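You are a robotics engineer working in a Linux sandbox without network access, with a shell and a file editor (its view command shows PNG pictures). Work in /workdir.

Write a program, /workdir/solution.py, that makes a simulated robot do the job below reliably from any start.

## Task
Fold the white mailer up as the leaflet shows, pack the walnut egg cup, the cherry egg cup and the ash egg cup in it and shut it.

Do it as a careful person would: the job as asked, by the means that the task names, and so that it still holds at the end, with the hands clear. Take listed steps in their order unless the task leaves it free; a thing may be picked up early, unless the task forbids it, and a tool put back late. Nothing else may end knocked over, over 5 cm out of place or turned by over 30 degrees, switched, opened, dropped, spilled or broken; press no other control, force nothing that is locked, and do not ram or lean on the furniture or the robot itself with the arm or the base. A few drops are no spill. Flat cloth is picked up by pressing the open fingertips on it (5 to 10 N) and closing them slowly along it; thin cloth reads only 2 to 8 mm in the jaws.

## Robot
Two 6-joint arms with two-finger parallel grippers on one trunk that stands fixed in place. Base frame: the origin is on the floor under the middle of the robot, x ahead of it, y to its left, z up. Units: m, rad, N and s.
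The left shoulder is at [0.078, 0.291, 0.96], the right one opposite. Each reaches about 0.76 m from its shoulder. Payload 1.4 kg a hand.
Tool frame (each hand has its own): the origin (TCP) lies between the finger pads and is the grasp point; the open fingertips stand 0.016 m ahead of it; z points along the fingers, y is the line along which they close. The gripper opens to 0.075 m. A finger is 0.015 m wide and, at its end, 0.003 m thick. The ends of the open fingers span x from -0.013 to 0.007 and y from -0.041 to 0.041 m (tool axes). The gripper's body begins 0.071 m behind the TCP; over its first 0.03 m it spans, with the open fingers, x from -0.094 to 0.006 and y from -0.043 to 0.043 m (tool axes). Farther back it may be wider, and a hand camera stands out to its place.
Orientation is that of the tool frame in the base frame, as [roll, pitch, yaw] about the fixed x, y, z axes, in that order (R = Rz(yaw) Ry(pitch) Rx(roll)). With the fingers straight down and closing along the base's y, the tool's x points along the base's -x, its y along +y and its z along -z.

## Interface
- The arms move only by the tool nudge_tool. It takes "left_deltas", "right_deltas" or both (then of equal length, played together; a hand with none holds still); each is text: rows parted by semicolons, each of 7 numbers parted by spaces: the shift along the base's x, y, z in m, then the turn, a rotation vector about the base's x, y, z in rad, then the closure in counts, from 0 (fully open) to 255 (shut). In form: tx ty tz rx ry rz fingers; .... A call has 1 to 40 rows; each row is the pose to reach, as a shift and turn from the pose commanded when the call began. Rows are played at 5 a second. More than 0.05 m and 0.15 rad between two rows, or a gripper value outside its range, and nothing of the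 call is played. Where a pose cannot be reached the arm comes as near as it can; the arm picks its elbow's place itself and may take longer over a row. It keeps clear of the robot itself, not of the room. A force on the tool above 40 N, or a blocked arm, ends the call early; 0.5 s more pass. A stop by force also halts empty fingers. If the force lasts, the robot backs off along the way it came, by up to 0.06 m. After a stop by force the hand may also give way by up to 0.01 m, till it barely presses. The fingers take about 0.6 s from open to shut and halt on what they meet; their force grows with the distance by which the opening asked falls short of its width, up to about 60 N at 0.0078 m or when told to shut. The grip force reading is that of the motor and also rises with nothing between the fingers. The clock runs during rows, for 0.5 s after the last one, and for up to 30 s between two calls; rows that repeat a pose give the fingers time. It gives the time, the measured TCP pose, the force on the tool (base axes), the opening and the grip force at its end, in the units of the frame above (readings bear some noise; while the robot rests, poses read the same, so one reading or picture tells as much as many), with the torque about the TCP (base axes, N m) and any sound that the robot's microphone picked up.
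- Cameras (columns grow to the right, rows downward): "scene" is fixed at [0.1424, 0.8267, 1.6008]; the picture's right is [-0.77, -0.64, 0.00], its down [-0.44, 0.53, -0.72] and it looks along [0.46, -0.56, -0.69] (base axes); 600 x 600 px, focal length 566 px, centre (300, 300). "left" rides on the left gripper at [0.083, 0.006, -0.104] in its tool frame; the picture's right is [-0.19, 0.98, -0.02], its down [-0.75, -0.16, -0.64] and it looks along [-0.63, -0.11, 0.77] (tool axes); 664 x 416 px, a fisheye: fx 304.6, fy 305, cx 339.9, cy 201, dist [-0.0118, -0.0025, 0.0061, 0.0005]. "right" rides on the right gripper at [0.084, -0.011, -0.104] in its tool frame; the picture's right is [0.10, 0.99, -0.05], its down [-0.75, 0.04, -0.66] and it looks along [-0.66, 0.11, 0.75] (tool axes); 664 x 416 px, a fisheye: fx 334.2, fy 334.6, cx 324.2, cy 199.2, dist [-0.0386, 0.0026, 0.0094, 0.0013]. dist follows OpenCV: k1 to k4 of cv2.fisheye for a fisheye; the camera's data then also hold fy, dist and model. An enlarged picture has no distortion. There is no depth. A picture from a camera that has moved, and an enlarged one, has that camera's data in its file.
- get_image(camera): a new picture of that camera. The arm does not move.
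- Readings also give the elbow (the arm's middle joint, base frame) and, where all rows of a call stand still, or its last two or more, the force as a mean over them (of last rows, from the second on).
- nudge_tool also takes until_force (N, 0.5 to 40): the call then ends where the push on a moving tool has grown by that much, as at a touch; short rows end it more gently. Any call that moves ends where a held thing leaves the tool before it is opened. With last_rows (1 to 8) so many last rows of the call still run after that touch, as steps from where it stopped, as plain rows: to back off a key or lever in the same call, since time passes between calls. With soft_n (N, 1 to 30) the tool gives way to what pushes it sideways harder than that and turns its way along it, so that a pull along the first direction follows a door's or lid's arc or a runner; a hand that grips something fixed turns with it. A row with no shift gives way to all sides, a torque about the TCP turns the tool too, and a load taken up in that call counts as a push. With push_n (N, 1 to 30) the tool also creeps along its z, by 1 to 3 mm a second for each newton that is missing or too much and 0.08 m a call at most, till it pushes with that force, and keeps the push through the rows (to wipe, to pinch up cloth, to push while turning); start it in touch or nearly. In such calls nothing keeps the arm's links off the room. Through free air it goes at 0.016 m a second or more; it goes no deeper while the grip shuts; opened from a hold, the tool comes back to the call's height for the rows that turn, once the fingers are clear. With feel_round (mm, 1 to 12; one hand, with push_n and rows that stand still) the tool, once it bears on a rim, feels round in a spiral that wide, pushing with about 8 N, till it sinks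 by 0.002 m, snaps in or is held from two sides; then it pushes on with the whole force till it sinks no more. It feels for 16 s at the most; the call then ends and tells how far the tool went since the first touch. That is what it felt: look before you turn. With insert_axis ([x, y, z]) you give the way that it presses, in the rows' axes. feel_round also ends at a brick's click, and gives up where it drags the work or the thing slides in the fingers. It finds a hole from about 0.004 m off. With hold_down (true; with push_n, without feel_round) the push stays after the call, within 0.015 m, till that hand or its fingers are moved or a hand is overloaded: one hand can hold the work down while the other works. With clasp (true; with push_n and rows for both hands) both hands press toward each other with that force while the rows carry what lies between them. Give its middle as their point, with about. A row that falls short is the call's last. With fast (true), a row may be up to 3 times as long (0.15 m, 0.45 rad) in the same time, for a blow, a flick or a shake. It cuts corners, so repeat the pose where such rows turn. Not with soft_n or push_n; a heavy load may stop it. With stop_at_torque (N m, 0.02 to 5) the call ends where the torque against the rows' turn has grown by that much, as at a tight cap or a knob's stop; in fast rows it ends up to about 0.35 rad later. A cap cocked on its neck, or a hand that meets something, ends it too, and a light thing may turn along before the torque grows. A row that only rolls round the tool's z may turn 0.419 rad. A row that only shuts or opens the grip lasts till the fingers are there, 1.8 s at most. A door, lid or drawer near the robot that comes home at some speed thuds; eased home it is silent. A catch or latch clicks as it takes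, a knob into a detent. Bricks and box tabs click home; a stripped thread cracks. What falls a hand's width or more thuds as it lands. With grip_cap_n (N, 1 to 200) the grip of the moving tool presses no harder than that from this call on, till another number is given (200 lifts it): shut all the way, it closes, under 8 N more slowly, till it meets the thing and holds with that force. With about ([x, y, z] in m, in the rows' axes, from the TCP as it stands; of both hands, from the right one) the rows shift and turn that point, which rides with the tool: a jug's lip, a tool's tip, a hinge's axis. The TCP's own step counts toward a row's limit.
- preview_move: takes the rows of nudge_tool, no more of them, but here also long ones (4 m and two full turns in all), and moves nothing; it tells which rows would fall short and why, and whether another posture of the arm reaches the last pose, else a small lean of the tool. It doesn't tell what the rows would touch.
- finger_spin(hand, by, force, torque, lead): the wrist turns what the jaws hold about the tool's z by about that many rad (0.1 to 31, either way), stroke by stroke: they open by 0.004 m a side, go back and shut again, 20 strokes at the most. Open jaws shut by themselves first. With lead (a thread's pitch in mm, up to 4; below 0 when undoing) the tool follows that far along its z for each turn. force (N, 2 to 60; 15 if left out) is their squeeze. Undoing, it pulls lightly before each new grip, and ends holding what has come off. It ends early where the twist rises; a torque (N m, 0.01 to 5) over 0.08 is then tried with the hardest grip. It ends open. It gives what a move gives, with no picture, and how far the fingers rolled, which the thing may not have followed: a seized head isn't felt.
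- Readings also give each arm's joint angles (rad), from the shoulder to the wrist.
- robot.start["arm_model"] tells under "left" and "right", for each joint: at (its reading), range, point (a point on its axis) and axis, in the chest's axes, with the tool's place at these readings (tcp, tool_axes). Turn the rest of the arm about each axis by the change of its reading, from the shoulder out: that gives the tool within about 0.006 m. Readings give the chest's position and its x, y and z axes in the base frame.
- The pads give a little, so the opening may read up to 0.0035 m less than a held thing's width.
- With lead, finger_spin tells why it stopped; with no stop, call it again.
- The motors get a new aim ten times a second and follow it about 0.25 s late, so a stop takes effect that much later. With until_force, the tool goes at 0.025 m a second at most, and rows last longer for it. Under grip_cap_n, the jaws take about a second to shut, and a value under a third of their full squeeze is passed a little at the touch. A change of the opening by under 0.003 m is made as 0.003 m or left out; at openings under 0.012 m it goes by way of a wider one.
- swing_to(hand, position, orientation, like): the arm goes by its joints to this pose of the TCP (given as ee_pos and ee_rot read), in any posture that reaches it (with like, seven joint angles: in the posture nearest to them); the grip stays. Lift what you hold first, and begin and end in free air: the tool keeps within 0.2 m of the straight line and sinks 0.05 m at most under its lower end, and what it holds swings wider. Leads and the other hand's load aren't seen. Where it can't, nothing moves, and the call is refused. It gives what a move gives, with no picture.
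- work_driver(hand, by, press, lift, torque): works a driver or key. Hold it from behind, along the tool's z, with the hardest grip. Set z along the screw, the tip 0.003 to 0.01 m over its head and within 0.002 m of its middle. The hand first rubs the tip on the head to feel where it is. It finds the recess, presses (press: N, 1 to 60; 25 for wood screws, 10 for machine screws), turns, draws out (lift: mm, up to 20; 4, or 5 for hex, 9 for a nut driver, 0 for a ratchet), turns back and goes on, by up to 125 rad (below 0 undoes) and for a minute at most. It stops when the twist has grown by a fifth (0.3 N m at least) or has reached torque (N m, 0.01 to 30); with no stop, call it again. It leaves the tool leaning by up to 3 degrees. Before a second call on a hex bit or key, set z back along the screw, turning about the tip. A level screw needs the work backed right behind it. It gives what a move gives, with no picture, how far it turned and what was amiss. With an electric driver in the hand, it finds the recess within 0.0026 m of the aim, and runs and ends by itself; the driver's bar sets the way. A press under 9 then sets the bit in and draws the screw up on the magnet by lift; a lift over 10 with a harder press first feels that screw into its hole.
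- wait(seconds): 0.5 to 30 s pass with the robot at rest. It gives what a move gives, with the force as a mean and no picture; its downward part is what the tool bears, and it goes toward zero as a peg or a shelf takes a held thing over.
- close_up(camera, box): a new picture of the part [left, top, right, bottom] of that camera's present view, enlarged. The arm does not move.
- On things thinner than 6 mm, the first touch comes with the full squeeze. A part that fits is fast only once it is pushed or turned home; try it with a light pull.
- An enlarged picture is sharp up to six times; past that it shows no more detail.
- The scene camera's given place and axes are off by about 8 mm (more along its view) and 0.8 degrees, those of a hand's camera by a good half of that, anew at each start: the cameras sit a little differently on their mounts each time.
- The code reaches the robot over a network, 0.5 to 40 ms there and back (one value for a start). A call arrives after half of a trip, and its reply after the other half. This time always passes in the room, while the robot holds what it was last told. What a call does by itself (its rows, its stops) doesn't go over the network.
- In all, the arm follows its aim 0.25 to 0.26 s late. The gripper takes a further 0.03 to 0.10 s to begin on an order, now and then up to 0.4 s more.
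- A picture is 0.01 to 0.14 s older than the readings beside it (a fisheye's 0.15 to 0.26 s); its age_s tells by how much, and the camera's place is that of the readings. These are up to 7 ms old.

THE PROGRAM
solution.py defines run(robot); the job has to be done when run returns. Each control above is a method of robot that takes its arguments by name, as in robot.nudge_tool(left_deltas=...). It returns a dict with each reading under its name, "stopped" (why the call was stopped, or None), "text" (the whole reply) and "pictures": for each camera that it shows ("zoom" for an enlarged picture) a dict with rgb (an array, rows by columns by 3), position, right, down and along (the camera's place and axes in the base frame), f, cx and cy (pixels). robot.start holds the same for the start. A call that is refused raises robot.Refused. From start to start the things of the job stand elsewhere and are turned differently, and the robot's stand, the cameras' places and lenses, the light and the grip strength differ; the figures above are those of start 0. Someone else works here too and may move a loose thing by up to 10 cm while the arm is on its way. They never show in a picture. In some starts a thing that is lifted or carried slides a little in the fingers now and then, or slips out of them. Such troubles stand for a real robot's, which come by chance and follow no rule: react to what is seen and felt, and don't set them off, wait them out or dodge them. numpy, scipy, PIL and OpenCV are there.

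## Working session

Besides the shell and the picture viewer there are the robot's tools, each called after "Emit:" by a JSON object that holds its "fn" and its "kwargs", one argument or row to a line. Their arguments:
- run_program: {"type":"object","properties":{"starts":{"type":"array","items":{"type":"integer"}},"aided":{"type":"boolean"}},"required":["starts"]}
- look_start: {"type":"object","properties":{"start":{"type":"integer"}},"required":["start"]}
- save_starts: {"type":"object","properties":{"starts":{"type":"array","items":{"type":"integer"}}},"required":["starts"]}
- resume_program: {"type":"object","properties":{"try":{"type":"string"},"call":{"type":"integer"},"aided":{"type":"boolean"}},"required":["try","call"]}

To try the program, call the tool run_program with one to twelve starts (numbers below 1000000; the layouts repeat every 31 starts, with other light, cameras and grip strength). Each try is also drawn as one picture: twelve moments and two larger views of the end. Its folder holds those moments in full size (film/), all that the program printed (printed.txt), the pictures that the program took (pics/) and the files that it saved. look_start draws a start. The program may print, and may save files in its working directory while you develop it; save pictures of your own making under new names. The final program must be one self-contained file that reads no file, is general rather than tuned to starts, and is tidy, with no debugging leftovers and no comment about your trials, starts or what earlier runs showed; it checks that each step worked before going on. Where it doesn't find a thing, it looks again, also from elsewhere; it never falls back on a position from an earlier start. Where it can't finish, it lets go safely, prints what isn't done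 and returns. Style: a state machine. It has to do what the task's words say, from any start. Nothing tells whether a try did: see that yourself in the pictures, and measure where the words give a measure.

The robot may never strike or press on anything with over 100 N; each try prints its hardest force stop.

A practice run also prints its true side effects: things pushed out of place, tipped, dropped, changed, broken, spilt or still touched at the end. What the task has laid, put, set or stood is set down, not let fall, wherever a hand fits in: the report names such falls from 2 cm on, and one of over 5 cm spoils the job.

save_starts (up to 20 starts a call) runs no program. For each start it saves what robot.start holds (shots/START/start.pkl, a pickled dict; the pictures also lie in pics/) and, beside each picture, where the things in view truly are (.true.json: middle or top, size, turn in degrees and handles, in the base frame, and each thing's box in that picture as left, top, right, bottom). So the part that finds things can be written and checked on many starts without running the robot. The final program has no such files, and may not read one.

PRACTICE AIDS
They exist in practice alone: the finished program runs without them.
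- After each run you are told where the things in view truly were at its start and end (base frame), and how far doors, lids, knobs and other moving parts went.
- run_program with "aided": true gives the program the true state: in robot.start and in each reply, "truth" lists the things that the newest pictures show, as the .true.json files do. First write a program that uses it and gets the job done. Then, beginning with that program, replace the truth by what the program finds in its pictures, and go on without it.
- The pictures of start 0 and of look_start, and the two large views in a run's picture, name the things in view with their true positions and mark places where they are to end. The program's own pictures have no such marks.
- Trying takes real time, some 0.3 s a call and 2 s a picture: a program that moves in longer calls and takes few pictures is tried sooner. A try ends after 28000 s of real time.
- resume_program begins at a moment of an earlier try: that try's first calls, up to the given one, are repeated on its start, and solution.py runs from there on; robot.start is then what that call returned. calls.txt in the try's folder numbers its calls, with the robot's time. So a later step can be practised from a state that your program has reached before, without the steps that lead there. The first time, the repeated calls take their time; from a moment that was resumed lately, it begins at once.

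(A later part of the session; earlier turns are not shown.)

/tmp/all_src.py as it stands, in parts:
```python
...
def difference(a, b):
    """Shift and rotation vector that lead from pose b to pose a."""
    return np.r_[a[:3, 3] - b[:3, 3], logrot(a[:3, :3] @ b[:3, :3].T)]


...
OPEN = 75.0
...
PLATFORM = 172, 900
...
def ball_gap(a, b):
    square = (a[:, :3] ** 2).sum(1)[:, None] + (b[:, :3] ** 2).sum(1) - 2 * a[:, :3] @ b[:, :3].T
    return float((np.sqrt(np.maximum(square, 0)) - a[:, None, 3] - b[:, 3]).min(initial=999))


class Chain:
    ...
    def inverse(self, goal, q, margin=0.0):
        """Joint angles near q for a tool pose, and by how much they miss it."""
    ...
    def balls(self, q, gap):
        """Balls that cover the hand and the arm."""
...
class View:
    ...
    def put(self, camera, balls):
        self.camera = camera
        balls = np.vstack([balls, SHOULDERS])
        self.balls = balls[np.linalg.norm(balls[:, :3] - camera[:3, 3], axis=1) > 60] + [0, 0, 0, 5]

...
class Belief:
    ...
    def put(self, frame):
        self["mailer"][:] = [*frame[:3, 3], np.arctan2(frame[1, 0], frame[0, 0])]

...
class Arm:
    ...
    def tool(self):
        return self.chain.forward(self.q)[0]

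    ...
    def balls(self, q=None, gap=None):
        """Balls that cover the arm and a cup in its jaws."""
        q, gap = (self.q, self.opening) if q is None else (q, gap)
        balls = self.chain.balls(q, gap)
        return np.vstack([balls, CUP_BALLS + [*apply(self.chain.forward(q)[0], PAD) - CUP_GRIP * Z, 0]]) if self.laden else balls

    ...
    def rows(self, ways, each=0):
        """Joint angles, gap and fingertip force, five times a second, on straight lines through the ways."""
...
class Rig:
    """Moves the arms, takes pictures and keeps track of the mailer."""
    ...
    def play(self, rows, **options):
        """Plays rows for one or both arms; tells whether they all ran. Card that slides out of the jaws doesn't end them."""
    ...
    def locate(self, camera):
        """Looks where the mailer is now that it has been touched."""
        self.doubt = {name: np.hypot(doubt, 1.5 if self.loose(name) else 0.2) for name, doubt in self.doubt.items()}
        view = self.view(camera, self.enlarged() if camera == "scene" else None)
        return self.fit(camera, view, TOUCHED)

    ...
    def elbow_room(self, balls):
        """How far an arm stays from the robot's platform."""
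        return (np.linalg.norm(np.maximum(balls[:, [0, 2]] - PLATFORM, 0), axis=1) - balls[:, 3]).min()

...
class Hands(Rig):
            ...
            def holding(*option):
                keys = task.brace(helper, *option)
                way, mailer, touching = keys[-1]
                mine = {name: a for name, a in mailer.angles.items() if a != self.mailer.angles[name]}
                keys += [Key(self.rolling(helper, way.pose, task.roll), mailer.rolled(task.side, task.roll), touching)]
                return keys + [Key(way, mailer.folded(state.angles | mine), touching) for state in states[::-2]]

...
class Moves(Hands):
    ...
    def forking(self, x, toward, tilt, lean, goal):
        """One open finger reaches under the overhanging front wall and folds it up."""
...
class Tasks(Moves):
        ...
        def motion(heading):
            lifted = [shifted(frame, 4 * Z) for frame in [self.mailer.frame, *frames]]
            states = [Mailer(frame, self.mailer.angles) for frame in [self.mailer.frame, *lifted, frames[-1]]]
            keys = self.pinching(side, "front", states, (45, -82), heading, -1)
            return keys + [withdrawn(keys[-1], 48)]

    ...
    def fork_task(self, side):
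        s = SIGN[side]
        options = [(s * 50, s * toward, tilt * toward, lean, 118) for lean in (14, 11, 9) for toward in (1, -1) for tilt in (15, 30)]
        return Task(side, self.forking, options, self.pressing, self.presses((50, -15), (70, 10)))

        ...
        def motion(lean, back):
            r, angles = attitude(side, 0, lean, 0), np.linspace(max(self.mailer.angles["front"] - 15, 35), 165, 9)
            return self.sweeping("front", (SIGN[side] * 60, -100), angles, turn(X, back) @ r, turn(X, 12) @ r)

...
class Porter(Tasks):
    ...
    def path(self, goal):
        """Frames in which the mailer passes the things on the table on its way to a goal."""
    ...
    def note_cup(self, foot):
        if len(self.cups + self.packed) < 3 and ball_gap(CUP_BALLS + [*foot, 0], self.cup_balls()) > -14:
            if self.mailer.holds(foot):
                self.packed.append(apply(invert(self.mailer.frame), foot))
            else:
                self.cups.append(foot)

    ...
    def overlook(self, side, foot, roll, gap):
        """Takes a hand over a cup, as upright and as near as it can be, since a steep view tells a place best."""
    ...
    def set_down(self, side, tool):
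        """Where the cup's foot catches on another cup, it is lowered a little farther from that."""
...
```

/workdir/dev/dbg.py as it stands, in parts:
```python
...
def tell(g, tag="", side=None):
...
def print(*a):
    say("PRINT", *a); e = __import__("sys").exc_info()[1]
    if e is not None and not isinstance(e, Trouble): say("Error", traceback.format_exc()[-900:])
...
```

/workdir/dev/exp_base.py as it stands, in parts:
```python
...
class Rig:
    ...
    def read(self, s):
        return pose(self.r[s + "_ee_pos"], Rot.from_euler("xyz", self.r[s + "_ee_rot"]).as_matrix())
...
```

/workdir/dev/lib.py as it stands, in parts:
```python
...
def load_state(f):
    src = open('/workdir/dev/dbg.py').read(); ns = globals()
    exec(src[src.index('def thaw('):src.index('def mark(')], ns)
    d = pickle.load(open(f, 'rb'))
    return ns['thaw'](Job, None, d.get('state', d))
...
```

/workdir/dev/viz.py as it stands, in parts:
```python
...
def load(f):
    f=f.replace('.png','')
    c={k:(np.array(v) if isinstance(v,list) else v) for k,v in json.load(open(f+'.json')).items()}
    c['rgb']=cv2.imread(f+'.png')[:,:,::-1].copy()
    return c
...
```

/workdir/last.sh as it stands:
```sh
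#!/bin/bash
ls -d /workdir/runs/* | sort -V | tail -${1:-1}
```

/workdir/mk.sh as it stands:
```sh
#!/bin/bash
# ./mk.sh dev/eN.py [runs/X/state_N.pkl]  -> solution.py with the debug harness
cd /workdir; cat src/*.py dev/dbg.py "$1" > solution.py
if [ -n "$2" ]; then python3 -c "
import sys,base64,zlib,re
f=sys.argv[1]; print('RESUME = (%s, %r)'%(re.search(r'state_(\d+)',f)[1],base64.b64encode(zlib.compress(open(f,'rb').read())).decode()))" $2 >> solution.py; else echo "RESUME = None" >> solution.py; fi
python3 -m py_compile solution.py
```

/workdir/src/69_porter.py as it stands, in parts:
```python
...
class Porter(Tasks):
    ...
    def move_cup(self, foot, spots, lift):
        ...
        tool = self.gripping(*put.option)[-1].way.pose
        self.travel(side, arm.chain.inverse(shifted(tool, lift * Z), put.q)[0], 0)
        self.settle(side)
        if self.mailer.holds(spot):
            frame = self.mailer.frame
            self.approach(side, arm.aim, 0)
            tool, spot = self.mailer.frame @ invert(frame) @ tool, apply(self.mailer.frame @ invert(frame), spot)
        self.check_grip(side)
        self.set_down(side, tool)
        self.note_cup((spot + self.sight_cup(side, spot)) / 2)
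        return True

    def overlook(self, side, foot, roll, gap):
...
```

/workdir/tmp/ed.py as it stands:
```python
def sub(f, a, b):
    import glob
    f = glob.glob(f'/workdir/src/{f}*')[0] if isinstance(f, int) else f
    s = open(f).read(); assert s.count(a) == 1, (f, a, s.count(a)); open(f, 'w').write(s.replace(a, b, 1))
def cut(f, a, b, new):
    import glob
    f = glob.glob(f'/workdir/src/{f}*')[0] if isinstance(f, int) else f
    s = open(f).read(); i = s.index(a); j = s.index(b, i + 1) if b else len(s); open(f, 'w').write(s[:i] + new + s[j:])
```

Emit:
{"fn": "resume_program", "kwargs": {
  "try": "087_start17",
  "call": 39,
  "aided": true
}}

```text
start 17: the program ran to its end; ended at 269 s after 52 calls; force stops 0; side effects: none; picture: runs/090_start17/film.png
truly, at the start (base frame, m): white mailer middle [0.484, 0.271, 0.74], turned -86.0 degrees; walnut egg cup middle [0.536, -0.248, 0.759], turned -163.0 degrees; white mailer inside top [0.488, 0.271, 0.741], turned -86.0 degrees; cherry egg cup middle [0.683, -0.029, 0.759], turned 13.0 degrees; ash egg cup middle [0.556, -0.069, 0.759], turned -41.0 degrees; white mailer front wall middle [0.399, 0.264, 0.74], turned to 0.0 degrees (shut 90.0, open 0.0); white mailer right front ear middle [0.409, 0.151, 0.74], turned to -0.0 degrees (shut 90.0, open 0.0); white mailer left front ear middle [0.392, 0.378, 0.74], turned to -0.0 degrees (shut 90.0, open 0.0); white mailer right outer wall middle [0.493, 0.153, 0.74], turned to 0.0 degrees (shut 90.0, open 0.0); white mailer left outer wall middle [0.475, 0.388, 0.74], turned to 0.0 degrees (shut 90.0, open 0.0); white mailer right wall top middle [0.495, 0.124, 0.74], turned to 0.0 degrees (shut 90.0, open 0.0);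 white mailer left wall top middle [0.473, 0.418, 0.74], turned to 0.0 degrees (shut 90.0, open 0.0); white mailer back wall middle [0.569, 0.277, 0.74], turned to -0.0 degrees (shut 90.0, open 0.0); white mailer right inner wall middle [0.498, 0.095, 0.74], turned to 0.0 degrees (shut 90.0, open 0.0); white mailer left inner wall middle [0.471, 0.446, 0.74], turned to 0.0 degrees (shut 90.0, open 0.0); white mailer right back ear middle [0.577, 0.163, 0.74], turned to 0.0 degrees (shut 90.0, open 0.0)
truly, at the end (base frame, m): white mailer middle [0.484, 0.271, 0.74], turned -86.0 degrees; walnut egg cup middle [0.517, -0.398, 0.759], turned -163.0 degrees; white mailer inside top [0.488, 0.271, 0.741], turned -86.0 degrees; cherry egg cup middle [0.525, -0.478, 0.759], turned 43.0 degrees; ash egg cup middle [0.6, -0.398, 0.759], turned -40.0 degrees; white mailer left front ear middle [0.392, 0.378, 0.74], turned to -0.0 degrees (shut 90.0, open 0.0)
truly, parts that move: white mailer front wall turns from 90 (shut) to 0 (open) degrees: 0 at the start, 0 to 0 on the way, 0 at the end; white mailer right front ear turns from 90 (shut) to 0 (open) degrees: -0 at the start, -0 to -0 on the way, -0 at the end; white mailer left front ear turns from 90 (shut) to 0 (open) degrees: -0 at the start, -0 to -0 on the way, -0 at the end; white mailer right outer wall turns from 90 (shut) to 0 (open) degrees: 0 at the start, 0 to 0 on the way, 0 at the end; white mailer left outer wall turns from 90 (shut) to 0 (open) degrees: 0 at the start, 0 to 0 on the way, 0 at the end; white mailer right wall top turns from 90 (shut) to 0 (open) degrees: 0 at the start, 0 to 0 on the way, 0 at the end; white mailer left wall top turns from 90 (shut) to 0 (open) degrees: 0 at the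 start, 0 to 0 on the way, 0 at the end; white mailer back wall turns from 90 (shut) to 0 (open) degrees: -0 at the start, -0 to -0 on the way, -0 at the end
```

```bash
cd /workdir && cut -c1-200 $(./last.sh)/out.txt | tail -30
```

```text
-- clear_cups 39
   cups 41 [0.8]
   cups 51 [0.82, 0.17]
  move_cup -> [[509, -400]] true [ 517 -398  759] [683 -29 759] [556 -69 759] 16s
-- clear_cups 51
   cups 55 [0.83]
   cups 67 [0.8]
  move_cup -> [[593, -399]] true [ 517 -398  759] [683 -29 759] [ 600 -398  759] 19s
-- clear_cups 67
   cups 71 [0.76, 0.24]
   cups 83 []
PRINT clear_cups: an egg cup isn't where it should be
[84] look s 0.97x601 0.1s box=[484 271 740],-86,0 est=[481.8 270.4 739.7],-85.7 
[87] look r 0.96x431 0.1s box=[484 271 740],-86,0 est=[481.3 271.9 739.9],-85.6 
   cups 89 [0.45, 0.29, 0.29, 0.27]
   cups 91 [0.85, 0.31, 0.21]
  search_cups [[509, -400], [593, -399], [517, -480]] true [ 517 -398  759] [ 525 -478  759] [ 600 -398  759] edge 393,6.3 8s
-- clear_cups 91
=== MARK fold_front t=0 real=150 call 91
=== MARK end call 91
```

```bash
cd /workdir && python3 - <<'E'
import sys; sys.path.insert(0,'tmp')
from ed import *
sub(69, '''        self.set_down(side, tool)
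        self.note_cup(''', '''        self.set_down(side, tool)
        if lean > 36:
            self.overlook(side, spot, put.option[1], OPEN)
        self.note_cup(''')
E
cat > dev/t.py <<'E'
STOP="fold_back"
_play0 = Rig.play
def _play1(self, rows, **k):
    r = _play0(self, rows, **k)
    if "left" in self.holding and self.holding["left"][0]: tell(self, "L " + str(self.holding["left"][0]) + str(np.round(self.arms["left"].q, 2).tolist()), "left")
    return r
Rig.play = _play1
E
./mk.sh dev/t.py runs/082_start106/state_59.pkl
```

```text
(no output)
```

Emit:
{"fn": "resume_program", "kwargs": {
  "try": "082_start106",
  "call": 59,
  "aided": true
}}

```text
start 106: the program ran to its end; ended at 299 s after 39 calls; force stops 0; side effects: order box is still touched; picture: runs/091_start106/film.png
truly, at the start (base frame, m): white mailer middle [0.41, 0.018, 0.746], turned -72.0 degrees; walnut egg cup middle [0.436, -0.306, 0.768], turned -77.0 degrees; white mailer inside top [0.414, 0.019, 0.747], turned -72.0 degrees; cherry egg cup middle [0.31, -0.228, 0.768], turned -109.0 degrees; ash egg cup middle [0.39, -0.217, 0.768], turned -77.0 degrees; white mailer left front ear middle [0.295, 0.101, 0.746], turned to -0.0 degrees (shut 90.0, open 0.0); white mailer front wall middle [0.329, -0.008, 0.746], turned to 0.0 degrees (shut 90.0, open 0.0); white mailer left outer wall middle [0.374, 0.13, 0.746], turned to 0.0 degrees (shut 90.0, open 0.0); white mailer left wall top middle [0.365, 0.158, 0.746], turned to 0.0 degrees (shut 90.0, open 0.0); white mailer left inner wall middle [0.356, 0.186, 0.746], turned to 0.0 degrees (shut 90.0, open 0.0); white mailer right front ear middle [0.365, -0.116, 0.746], turned to -0.0 degrees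 (shut 90.0, open 0.0); white mailer right inner wall middle [0.464, -0.15, 0.746], turned to 0.0 degrees (shut 90.0, open 0.0); white mailer right wall top middle [0.455, -0.122, 0.746], turned to 0.0 degrees (shut 90.0, open 0.0); white mailer left back ear middle [0.455, 0.152, 0.746], turned to 0.0 degrees (shut 90.0, open 0.0); white mailer right outer wall middle [0.446, -0.094, 0.746], turned to 0.0 degrees (shut 90.0, open 0.0); white mailer back wall middle [0.491, 0.044, 0.746], turned to -0.0 degrees (shut 90.0, open 0.0)
truly, at the end (base frame, m): white mailer middle [0.371, 0.068, 0.746], turned -95.0 degrees; walnut egg cup middle [0.326, -0.342, 0.768], turned -71.0 degrees; white mailer inside top [0.375, 0.067, 0.747], turned -95.0 degrees; cherry egg cup middle [0.308, -0.401, 0.768], turned -94.0 degrees; ash egg cup middle [0.483, -0.395, 0.768], turned -176.0 degrees; white mailer left outer wall middle [0.382, 0.185, 0.746], turned to 0.0 degrees (shut 90.0, open 0.0); white mailer back wall middle [0.456, 0.06, 0.746], turned to 0.0 degrees (shut 90.0, open 0.0); white mailer left back ear middle [0.465, 0.174, 0.746], turned to 0.0 degrees (shut 90.0, open 0.0); white mailer left wall top middle [0.384, 0.215, 0.746], turned to 0.0 degrees (shut 90.0, open 0.0); white mailer front wall middle [0.316, 0.073, 0.773], turned to 97.0 degrees (shut 90.0, open 0.0); white mailer left front ear middle [0.308, 0.181, 0.774], turned to -42.5 degrees (shut 90.0, open 0.0); white mailer left inner wall middle [0.387, 0.243, 0.746], turned to 0.0 degrees (shut 90.0, open 0.0); white mailer right front ear middle [0.289, -0.032, 0.774], turned to -42.5 degrees (shut 90.0, open 0.0); white mailer right outer wall middle [0.36, -0.05, 0.746], turned to -0.0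 degrees (shut 90.0, open 0.0); white mailer left lid wing middle [0.552, 0.154, 0.746], turned to 0.0 degrees (shut 90.0, open 0.0); white mailer lid middle [0.54, 0.052, 0.746], turned to -0.0 degrees (shut 90.0, open 0.0)
truly, parts that move: white mailer left front ear turns from 90 (shut) to 0 (open) degrees: -0 at the start, -74.3 to -0 on the way, -42.5 at the end; white mailer front wall turns from 90 (shut) to 0 (open) degrees: 0 at the start, 0 to 161.8 on the way, 97 at the end; white mailer left outer wall turns from 90 (shut) to 0 (open) degrees: 0 at the start, 0 to 0 on the way, 0 at the end; white mailer left wall top turns from 90 (shut) to 0 (open) degrees: 0 at the start, 0 to 0 on the way, 0 at the end; white mailer left inner wall turns from 90 (shut) to 0 (open) degrees: 0 at the start, 0 to 0 on the way, 0 at the end; white mailer right front ear turns from 90 (shut) to 0 (open) degrees: -0 at the start, -74.3 to -0 on the way, -42.5 at the end; white mailer right inner wall turns from 90 (shut) to 0 (open) degrees: 0 at the start, 0 to 0 on the way, 0 at the end; white mailer right wall top turns from 90 (shut) to 0 (open) degrees: 0 at the start, 0 to 0 on the way, 0 at the end
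```

```bash
cd /workdir && cut -c1-220 $(./last.sh)/out.txt | tail -30
```

```text
-- fold_front 59
  best_place -3 None 0s
  best_place 11 (366,65,-94) 0s
  drag_plans 5 (409,21,-72)->(366,65,-94) [((0, 248), 42), ((112, -72), 15)] 1s
[63] look l 0.98x120 0.1s box=[410  18 746],-72,0 est=[413.7  23.  745.7],-71.9 
[66] look r 0.98x383 0.1s box=[410  18 746],-72,0 est=[408.5  22.4 746.2],-71.7 
[73] look r 0.98x462 0.1s box=[370  68 746],-96,0 est=[369.5  69.5 746.7],-95.1 
[75] look l 0.98x412 0.1s box=[370  68 746],-96,0 est=[368.9  71.2 746.7],-94.9 
[76] L ((50, -15), 0, 25, 90)[0.3, 0.65, 1.98, 0.37, 1.13, 0.26] l tip=[-51.9 -15.3   0.6] aim=[-50.  -15.    1.5] F=[ 1. -2. 16.] o=0 box=[370  68 746],-96,0 
[77] L ((50, -15), 0, 25, 90)[0.3, 0.65, 1.98, 0.37, 1.13, 0.26] l tip=[-52.2 -15.    0.7] aim=[-50.  -15.    1.5] F=[-1. -0. 20.] o=0 box=[370  68 746],-96,0 
[78] look r 0.97x274 0.1s box=[370  68 746],-96,0 est=[367.1  73.2 746.7],-95.0 
[80] L ((50, -15), 0, 25, 90)[0.3, 0.65, 1.98, 0.37, 1.13, 0.26] l tip=[-50.7 -13.    0.8] aim=[-48.4 -13.5   1.5] F=[ 0. -0. 20.] o=0 box=[371  68 746],-95,0  front=51
[81] L ((50, -15), 0, 25, 90)[0.3, 0.65, 1.98, 0.37, 1.13, 0.26] l tip=[-50.7 -13.    0.8] aim=[-48.4 -13.5   1.5] F=[ 0. -0. 20.] o=0 box=[371  68 746],-95,0 
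[82] L ((50, -15), 0, 25, 90)[0.3, 0.65, 1.98, 0.37, 1.13, 0.26] l tip=[-50.7 -13.    0.8] aim=[-48.4 -13.5   1.5] F=[ 0. -0. 18.] o=0 box=[371  68 746],-95,0 
[83] look r 0.94x429 0.7s box=[371  68 746],-95,0 est=[367.   70.6 746.5],-94.9  front=51/52
-- fold_front 83
[87] look l 0.98x392 0.1s box=[371  68 746],-95,0 est=[368.3  70.3 746.5],-95.1 
[88] L ((50, 25), 30, 25, 90)[0.32, 0.62, 2.0, 0.18, 1.24, 0.3] l tip=[-52.2  28.    1.2] aim=[-50.3  30.8   2.8] F=[ 0. -1. 18.] o=0 box=[371  68 746],-95,0 
[89] L ((50, 25), 30, 25, 90)[0.32, 0.62, 2.0, 0.18, 1.24, 0.3] l tip=[-52.2  28.    1.2] aim=[-50.3  30.8   2.8] F=[ 0. -0. 19.] o=0 box=[371  68 746],-95,0 
[90] L ((50, 25), 30, 25, 90)[0.32, 0.62, 2.0, 0.18, 1.24, 0.3] l tip=[-52.2  28.    1.2] aim=[-50.3  30.8   2.8] F=[-1.  0. 19.] o=0 box=[371  68 746],-95,0 
[91] look r 0.92x267 0.1s box=[371  68 746],-95,0 est=[366.5  71.6 746.6],-94.9 
[92] L ((50, 25), 30, 25, 90)[0.32, 0.62, 2.0, 0.18, 1.24, 0.3] l tip=[-51.   30.    1.3] aim=[-49.1  32.5   2.8] F=[ 1. -2. 19.] o=0 box=[371  68 746],-95,0  front=144 lfe=-10 rfe=-10
[93] L ((50, 25), 30, 25, 90)[0.32, 0.62, 2.0, 0.18, 1.24, 0.3] l tip=[-51.   30.    1.3] aim=[-49.1  32.5   2.8] F=[ 0. -1. 18.] o=0 box=[371  68 746],-95,0  front=151 lfe=-29 rfe=-29
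[95] L ((50, 25), 30, 25, 90)[0.32, 0.62, 2.0, 0.18, 1.24, 0.3] l tip=[-51.   29.8   1.2] aim=[-49.1  32.5   2.8] F=[-1. -1. 21.] o=0 box=[371  68 746],-95,0  front=97 lfe=-42 rfe=-42
[96] L ((50, 25), 30, 25, 90)[0.32, 0.62, 2.0, 0.18, 1.24, 0.3] l tip=[-51.   29.8   1.2] aim=[-49.1  32.5   2.8] F=[-2. -0. 21.] o=0 box=[371  68 746],-95,0 
[97] L ((50, 25), 30, 25, 90)[0.32, 0.62, 2.0, 0.18, 1.24, 0.3] l tip=[-51.   29.8   1.2] aim=[-49.1  32.5   2.8] F=[-0. -0. 20.] o=0 box=[371  68 746],-95,0 
[98] look r 0.88x401 1.0s box=[371  68 746],-95,0 est=[367.   70.4 746.6],-94.9  front=97/96 lfe=-42/-42 rfe=-42/-40
-- fold_front 98
=== MARK fold_back t=0 real=203 call 98
=== MARK end call 98
```

```bash
cd /workdir && cat > tmp/f106.py <<'E'
exec(open('/workdir/dev/lib.py').read())
for f in ('runs/082_start106/v076r.pkl','runs/082_start106/v092r.pkl','runs/091_start106/v078r.pkl'):
    g = load_state(f); print(f, g.holding, g.arms['left'].force, g.arms['left'].q, g.arms['right'].q)
    t = g.fork_task('right'); tool = g.arms['right'].tool()
    o = min(t.options, key=lambda o: np.linalg.norm(difference(t.motion(*o)[0].way.pose, tool)*[1,1,1,200,200,200])); print(o)
    L = g.arms['left'].balls(); print('left plat', g.elbow_room(L)+7)
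    print([round(ball_gap(g.arms['right'].chain.balls(g.arms['right'].chain.inverse(k.way.pose, g.arms['right'].q)[0], 75), L)) for k in t.motion(*o)])
    print(len(g.arms['right'].rows([k.way for k in t.motion(*o)][:3])))
E
OMP_NUM_THREADS=1 python3 tmp/f106.py; sed -n '72,80p' runs/082_start106/calls.txt; ls runs/082_start106/film runs/086_start23/pics | head -40 | tr '\n' ' '
```

```text
runs/082_start106/v076r.pkl {'left': (((50, -15), 0, 25, 90), 0.0, 48)} [-0.8  0.5 18.1] [0.29 0.66 1.97 0.39 1.13 0.24] [ 1.06  0.56  1.92  0.34  1.65 -0.42]
(50, 1, 15, 14, 118)
left plat 65.58294401042849
[50, 41, 35, 35, 38, 43, 47, 51, 47, 50, 60]
16
runs/082_start106/v092r.pkl {'left': (((50, -15), 0, 25, 90), 0.0, 48)} [ 0.6  0.9 20.4] [0.3  0.66 1.97 0.38 1.13 0.24] [ 1.07  0.56  1.91  0.35  1.65 -0.41]
(50, 1, 15, 14, 118)
left plat 65.77786130847733
[49, 40, 34, 34, 37, 41, 45, 49, 45, 49, 58]
16
runs/091_start106/v078r.pkl {'left': (((50, -15), 0, 25, 90), 0.0, 48)} [-0.2  1.5 19.6] [0.3  0.65 1.98 0.37 1.13 0.26] [ 1.05  0.55  1.93  0.34  1.65 -0.43]
(50, 1, 15, 14, 118)
left plat 65.54385499070509
[50, 41, 34, 35, 38, 42, 46, 51, 46, 50, 61]
16
72 221.2 s nudge_tool
73 221.2 s get_image
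74 224.7 s nudge_tool
75 229.2 s nudge_tool
76 229.2 s get_image
77 232.8 s nudge_tool
78 235.0 s nudge_tool
79 238.5 s nudge_tool
80 238.5 s close_up
runs/082_start106/film: 00_0s.png 01_73s.png 02_132s.png 03_208s.png 04_344s.png 05_558s.png 06_916s.png 07_1132s.png 08_1402s.png 09_1733s.png 10_2135s.png 11_2634s.png  runs/086_start23/pics: 000_left.json 000_left.png 000_right.json 000_right.png 000_scene.json 000_scene.png 001_scene.json 001_scene.png 007_left.json 007_left.png 010_left.json 010_left.png 013_left.json 013_left.png 017_left.json 017_left.png 021_left.json 021_left.png 027_right.json 027_right.png 030_right.json 030_right.png 033_right.json 033_right.png 036_right.json 
```

```bash
cd /workdir && python3 -c "
import pickle; pickle.dump(pickle.load(open('runs/082_start106/v076r.pkl','rb'))['state'], open('runs/082_start106/state_76.pkl','wb'))"
cat > dev/t.py <<'E'
def experiment(g):
    global G; G = g
    g.locate("right")
    keys = g.forking(50, 1, 15, 14, 118)
    rows = g.arms["right"].rows([k.way for k in keys[:4]])
    for a, b in ((0, 12), (12, 14), (14, 15), (15, 16), (16, 18), (18, 22)):
        ok = g.play({"right": rows[a:b]}); tell(g, str(b), "left"); tell(g, str(ok), "right")
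E
./mk.sh dev/t.py runs/082_start106/state_76.pkl
```

```text
(no output)
```

Emit:
{"fn": "resume_program", "kwargs": {
  "try": "082_start106",
  "call": 76,
  "aided": true
}}

```text
start 106: the program ran to its end; ended at 237 s after 7 calls; force stops 0; side effects: order box is still touched; order box front is still touched; picture: runs/092_start106/film.png
truly, at the start (base frame, m): white mailer middle [0.41, 0.018, 0.746], turned -72.0 degrees; walnut egg cup middle [0.436, -0.306, 0.768], turned -77.0 degrees; white mailer inside top [0.414, 0.019, 0.747], turned -72.0 degrees; cherry egg cup middle [0.31, -0.228, 0.768], turned -109.0 degrees; ash egg cup middle [0.39, -0.217, 0.768], turned -77.0 degrees; white mailer left front ear middle [0.295, 0.101, 0.746], turned to -0.0 degrees (shut 90.0, open 0.0); white mailer front wall middle [0.329, -0.008, 0.746], turned to 0.0 degrees (shut 90.0, open 0.0); white mailer left outer wall middle [0.374, 0.13, 0.746], turned to 0.0 degrees (shut 90.0, open 0.0); white mailer left wall top middle [0.365, 0.158, 0.746], turned to 0.0 degrees (shut 90.0, open 0.0); white mailer left inner wall middle [0.356, 0.186, 0.746], turned to 0.0 degrees (shut 90.0, open 0.0); white mailer right front ear middle [0.365, -0.116, 0.746], turned to -0.0 degrees (shut 90.0, open 0.0); white mailer right inner wall middle [0.464, -0.15, 0.746], turned to 0.0 degrees (shut 90.0, open 0.0); white mailer right wall top middle [0.455, -0.122, 0.746], turned to 0.0 degrees (shut 90.0, open 0.0); white mailer left back ear middle [0.455, 0.152, 0.746], turned to 0.0 degrees (shut 90.0, open 0.0); white mailer right outer wall middle [0.446, -0.094, 0.746], turned to 0.0 degrees (shut 90.0, open 0.0); white mailer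 back wall middle [0.491, 0.044, 0.746], turned to -0.0 degrees (shut 90.0, open 0.0)
truly, at the end (base frame, m): white mailer middle [0.37, 0.069, 0.746], turned -96.0 degrees; walnut egg cup middle [0.326, -0.342, 0.768], turned -71.0 degrees; white mailer inside top [0.374, 0.068, 0.747], turned -96.0 degrees; cherry egg cup middle [0.308, -0.401, 0.768], turned -94.0 degrees; ash egg cup middle [0.483, -0.395, 0.768], turned -176.0 degrees; white mailer front wall middle [0.286, 0.078, 0.752], turned to 11.2 degrees (shut 90.0, open 0.0); white mailer left outer wall middle [0.383, 0.186, 0.746], turned to 0.0 degrees (shut 90.0, open 0.0); white mailer right front ear middle [0.275, -0.036, 0.751], turned to 0.0 degrees (shut 90.0, open 0.0); white mailer left front ear middle [0.299, 0.191, 0.751], turned to 0.0 degrees (shut 90.0, open 0.0); white mailer left wall top middle [0.386, 0.215, 0.746], turned to 0.0 degrees (shut 90.0, open 0.0); white mailer right outer wall middle [0.358, -0.049, 0.746], turned to 0.0 degrees (shut 90.0, open 0.0); white mailer left back ear middle [0.466, 0.173, 0.746], turned to 0.0 degrees (shut 90.0, open 0.0); white mailer back wall middle [0.455, 0.06, 0.746], turned to 0.0 degrees (shut 90.0, open 0.0); white mailer left inner wall middle [0.389, 0.244, 0.746], turned to 0.0 degrees (shut 90.0, open 0.0); white mailer right wall top middle [0.355, -0.078, 0.746], turned to 0.0 degrees (shut 90.0, open 0.0); white mailer right inner wall middle [0.352, -0.106, 0.746], turned to 0.0 degrees (shut 90.0, open 0.0)
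truly, parts that move: white mailer left front ear turns from 90 (shut) to 0 (open) degrees: -0 at the start, -0 to -0 on the way, 0 at the end; white mailer front wall turns from 90 (shut) to 0 (open) degrees: 0 at the start, 0 to 11.2 on the way, 11.2 at the end; white mailer left outer wall turns from 90 (shut) to 0 (open) degrees: 0 at the start, 0 to 0 on the way, 0 at the end; white mailer left wall top turns from 90 (shut) to 0 (open) degrees: 0 at the start, 0 to 0 on the way, 0 at the end; white mailer left inner wall turns from 90 (shut) to 0 (open) degrees: 0 at the start, 0 to 0 on the way, 0 at the end; white mailer right front ear turns from 90 (shut) to 0 (open) degrees: -0 at the start, -0 to -0 on the way, 0 at the end; white mailer right inner wall turns from 90 (shut) to 0 (open) degrees: 0 at the start, 0 to 0 on the way, 0 at the end; white mailer right wall top turns from 90 (shut) to 0 (open) degrees: 0 at the start, 0 to 0 on the way, 0 at the end
```

```bash
cd /workdir && cut -c1-220 $(./last.sh)/out.txt | tail -30
```

```text
[77] look r 0.97x274 0.1s box=[370  69 746],-96,0 est=[367.2  74.1 746.5],-95.6 
[78] 12 l tip=[-51.3 -12.3   1.1] aim=[-48.5 -13.1   1.5] F=[-1. -1. 20.] o=0 box=[370  69 746],-96,0 
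[78] True r tip=[ 49.5 -82.5  -2. ] aim=[ 44.2 -80.   -6.3] F=[ 1. -2.  4.] o=74 box=[370  69 746],-96,0 
[79] 14 l tip=[-51.3 -12.3   1.1] aim=[-48.5 -13.1   1.5] F=[-0. -2. 18.] o=0 box=[370  69 746],-96,0 
[79] True r tip=[ 47.1 -70.5  -2.5] aim=[ 44.2 -76.7  -6.3] F=[ 1. -2.  3.] o=75 box=[370  69 746],-96,0 
[80] 15 l tip=[-51.3 -12.3   1.1] aim=[-48.5 -13.1   1.5] F=[-1. -0. 18.] o=0 box=[370  69 746],-96,0 
[80] True r tip=[ 46.1 -70.4  -1.9] aim=[ 44.2 -75.   -6.3] F=[ 1. -4.  4.] o=75 box=[370  69 746],-96,0 
[81] 16 l tip=[-51.3 -12.3   1.1] aim=[-48.5 -13.1   1.5] F=[-1. -0. 17.] o=0 box=[370  69 746],-96,0 
[81] True r tip=[ 46.9 -69.8  -2.7] aim=[ 44.2 -73.4  -6.3] F=[ 2. -5.  5.] o=75 box=[370  69 746],-96,0 
[82] 18 l tip=[-51.3 -12.3   1.1] aim=[-48.5 -13.1   1.5] F=[-1. -0. 20.] o=0 box=[370  69 746],-96,0 
[82] True r tip=[ 46.1 -69.3  -1. ] aim=[ 44.2 -71.5  -2.9] F=[ 1. -6.  1.] o=75 box=[370  69 746],-96,0 
[83] 22 l tip=[-51.  -12.4   1.2] aim=[-48.5 -13.1   1.5] F=[ 1. -1. 20.] o=0 box=[370  69 746],-96,0  front=11
[83] True r tip=[ 46.  -68.1   8.8] aim=[ 44.2 -70.6  10.5] F=[ 1. -4. -2.] o=75 box=[370  69 746],-96,0 
=== MARK end call 83
```

```bash
cd /workdir
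./mk.sh dev/full.py; cat sum.sh
```

```text
#!/bin/bash
cd /workdir; date; for d in runs/$1_start*; do echo "== $d"; grep -a "MARK\|PRINT\|Error" $d/out.txt | cut -c1-80 | sed 's/=== MARK//; s/t=0 //; s/ call//; s/PRINT//; /end/!s/real=[0-9]* //; s/fold_//' | tr '\n' ';'; echo; done
```

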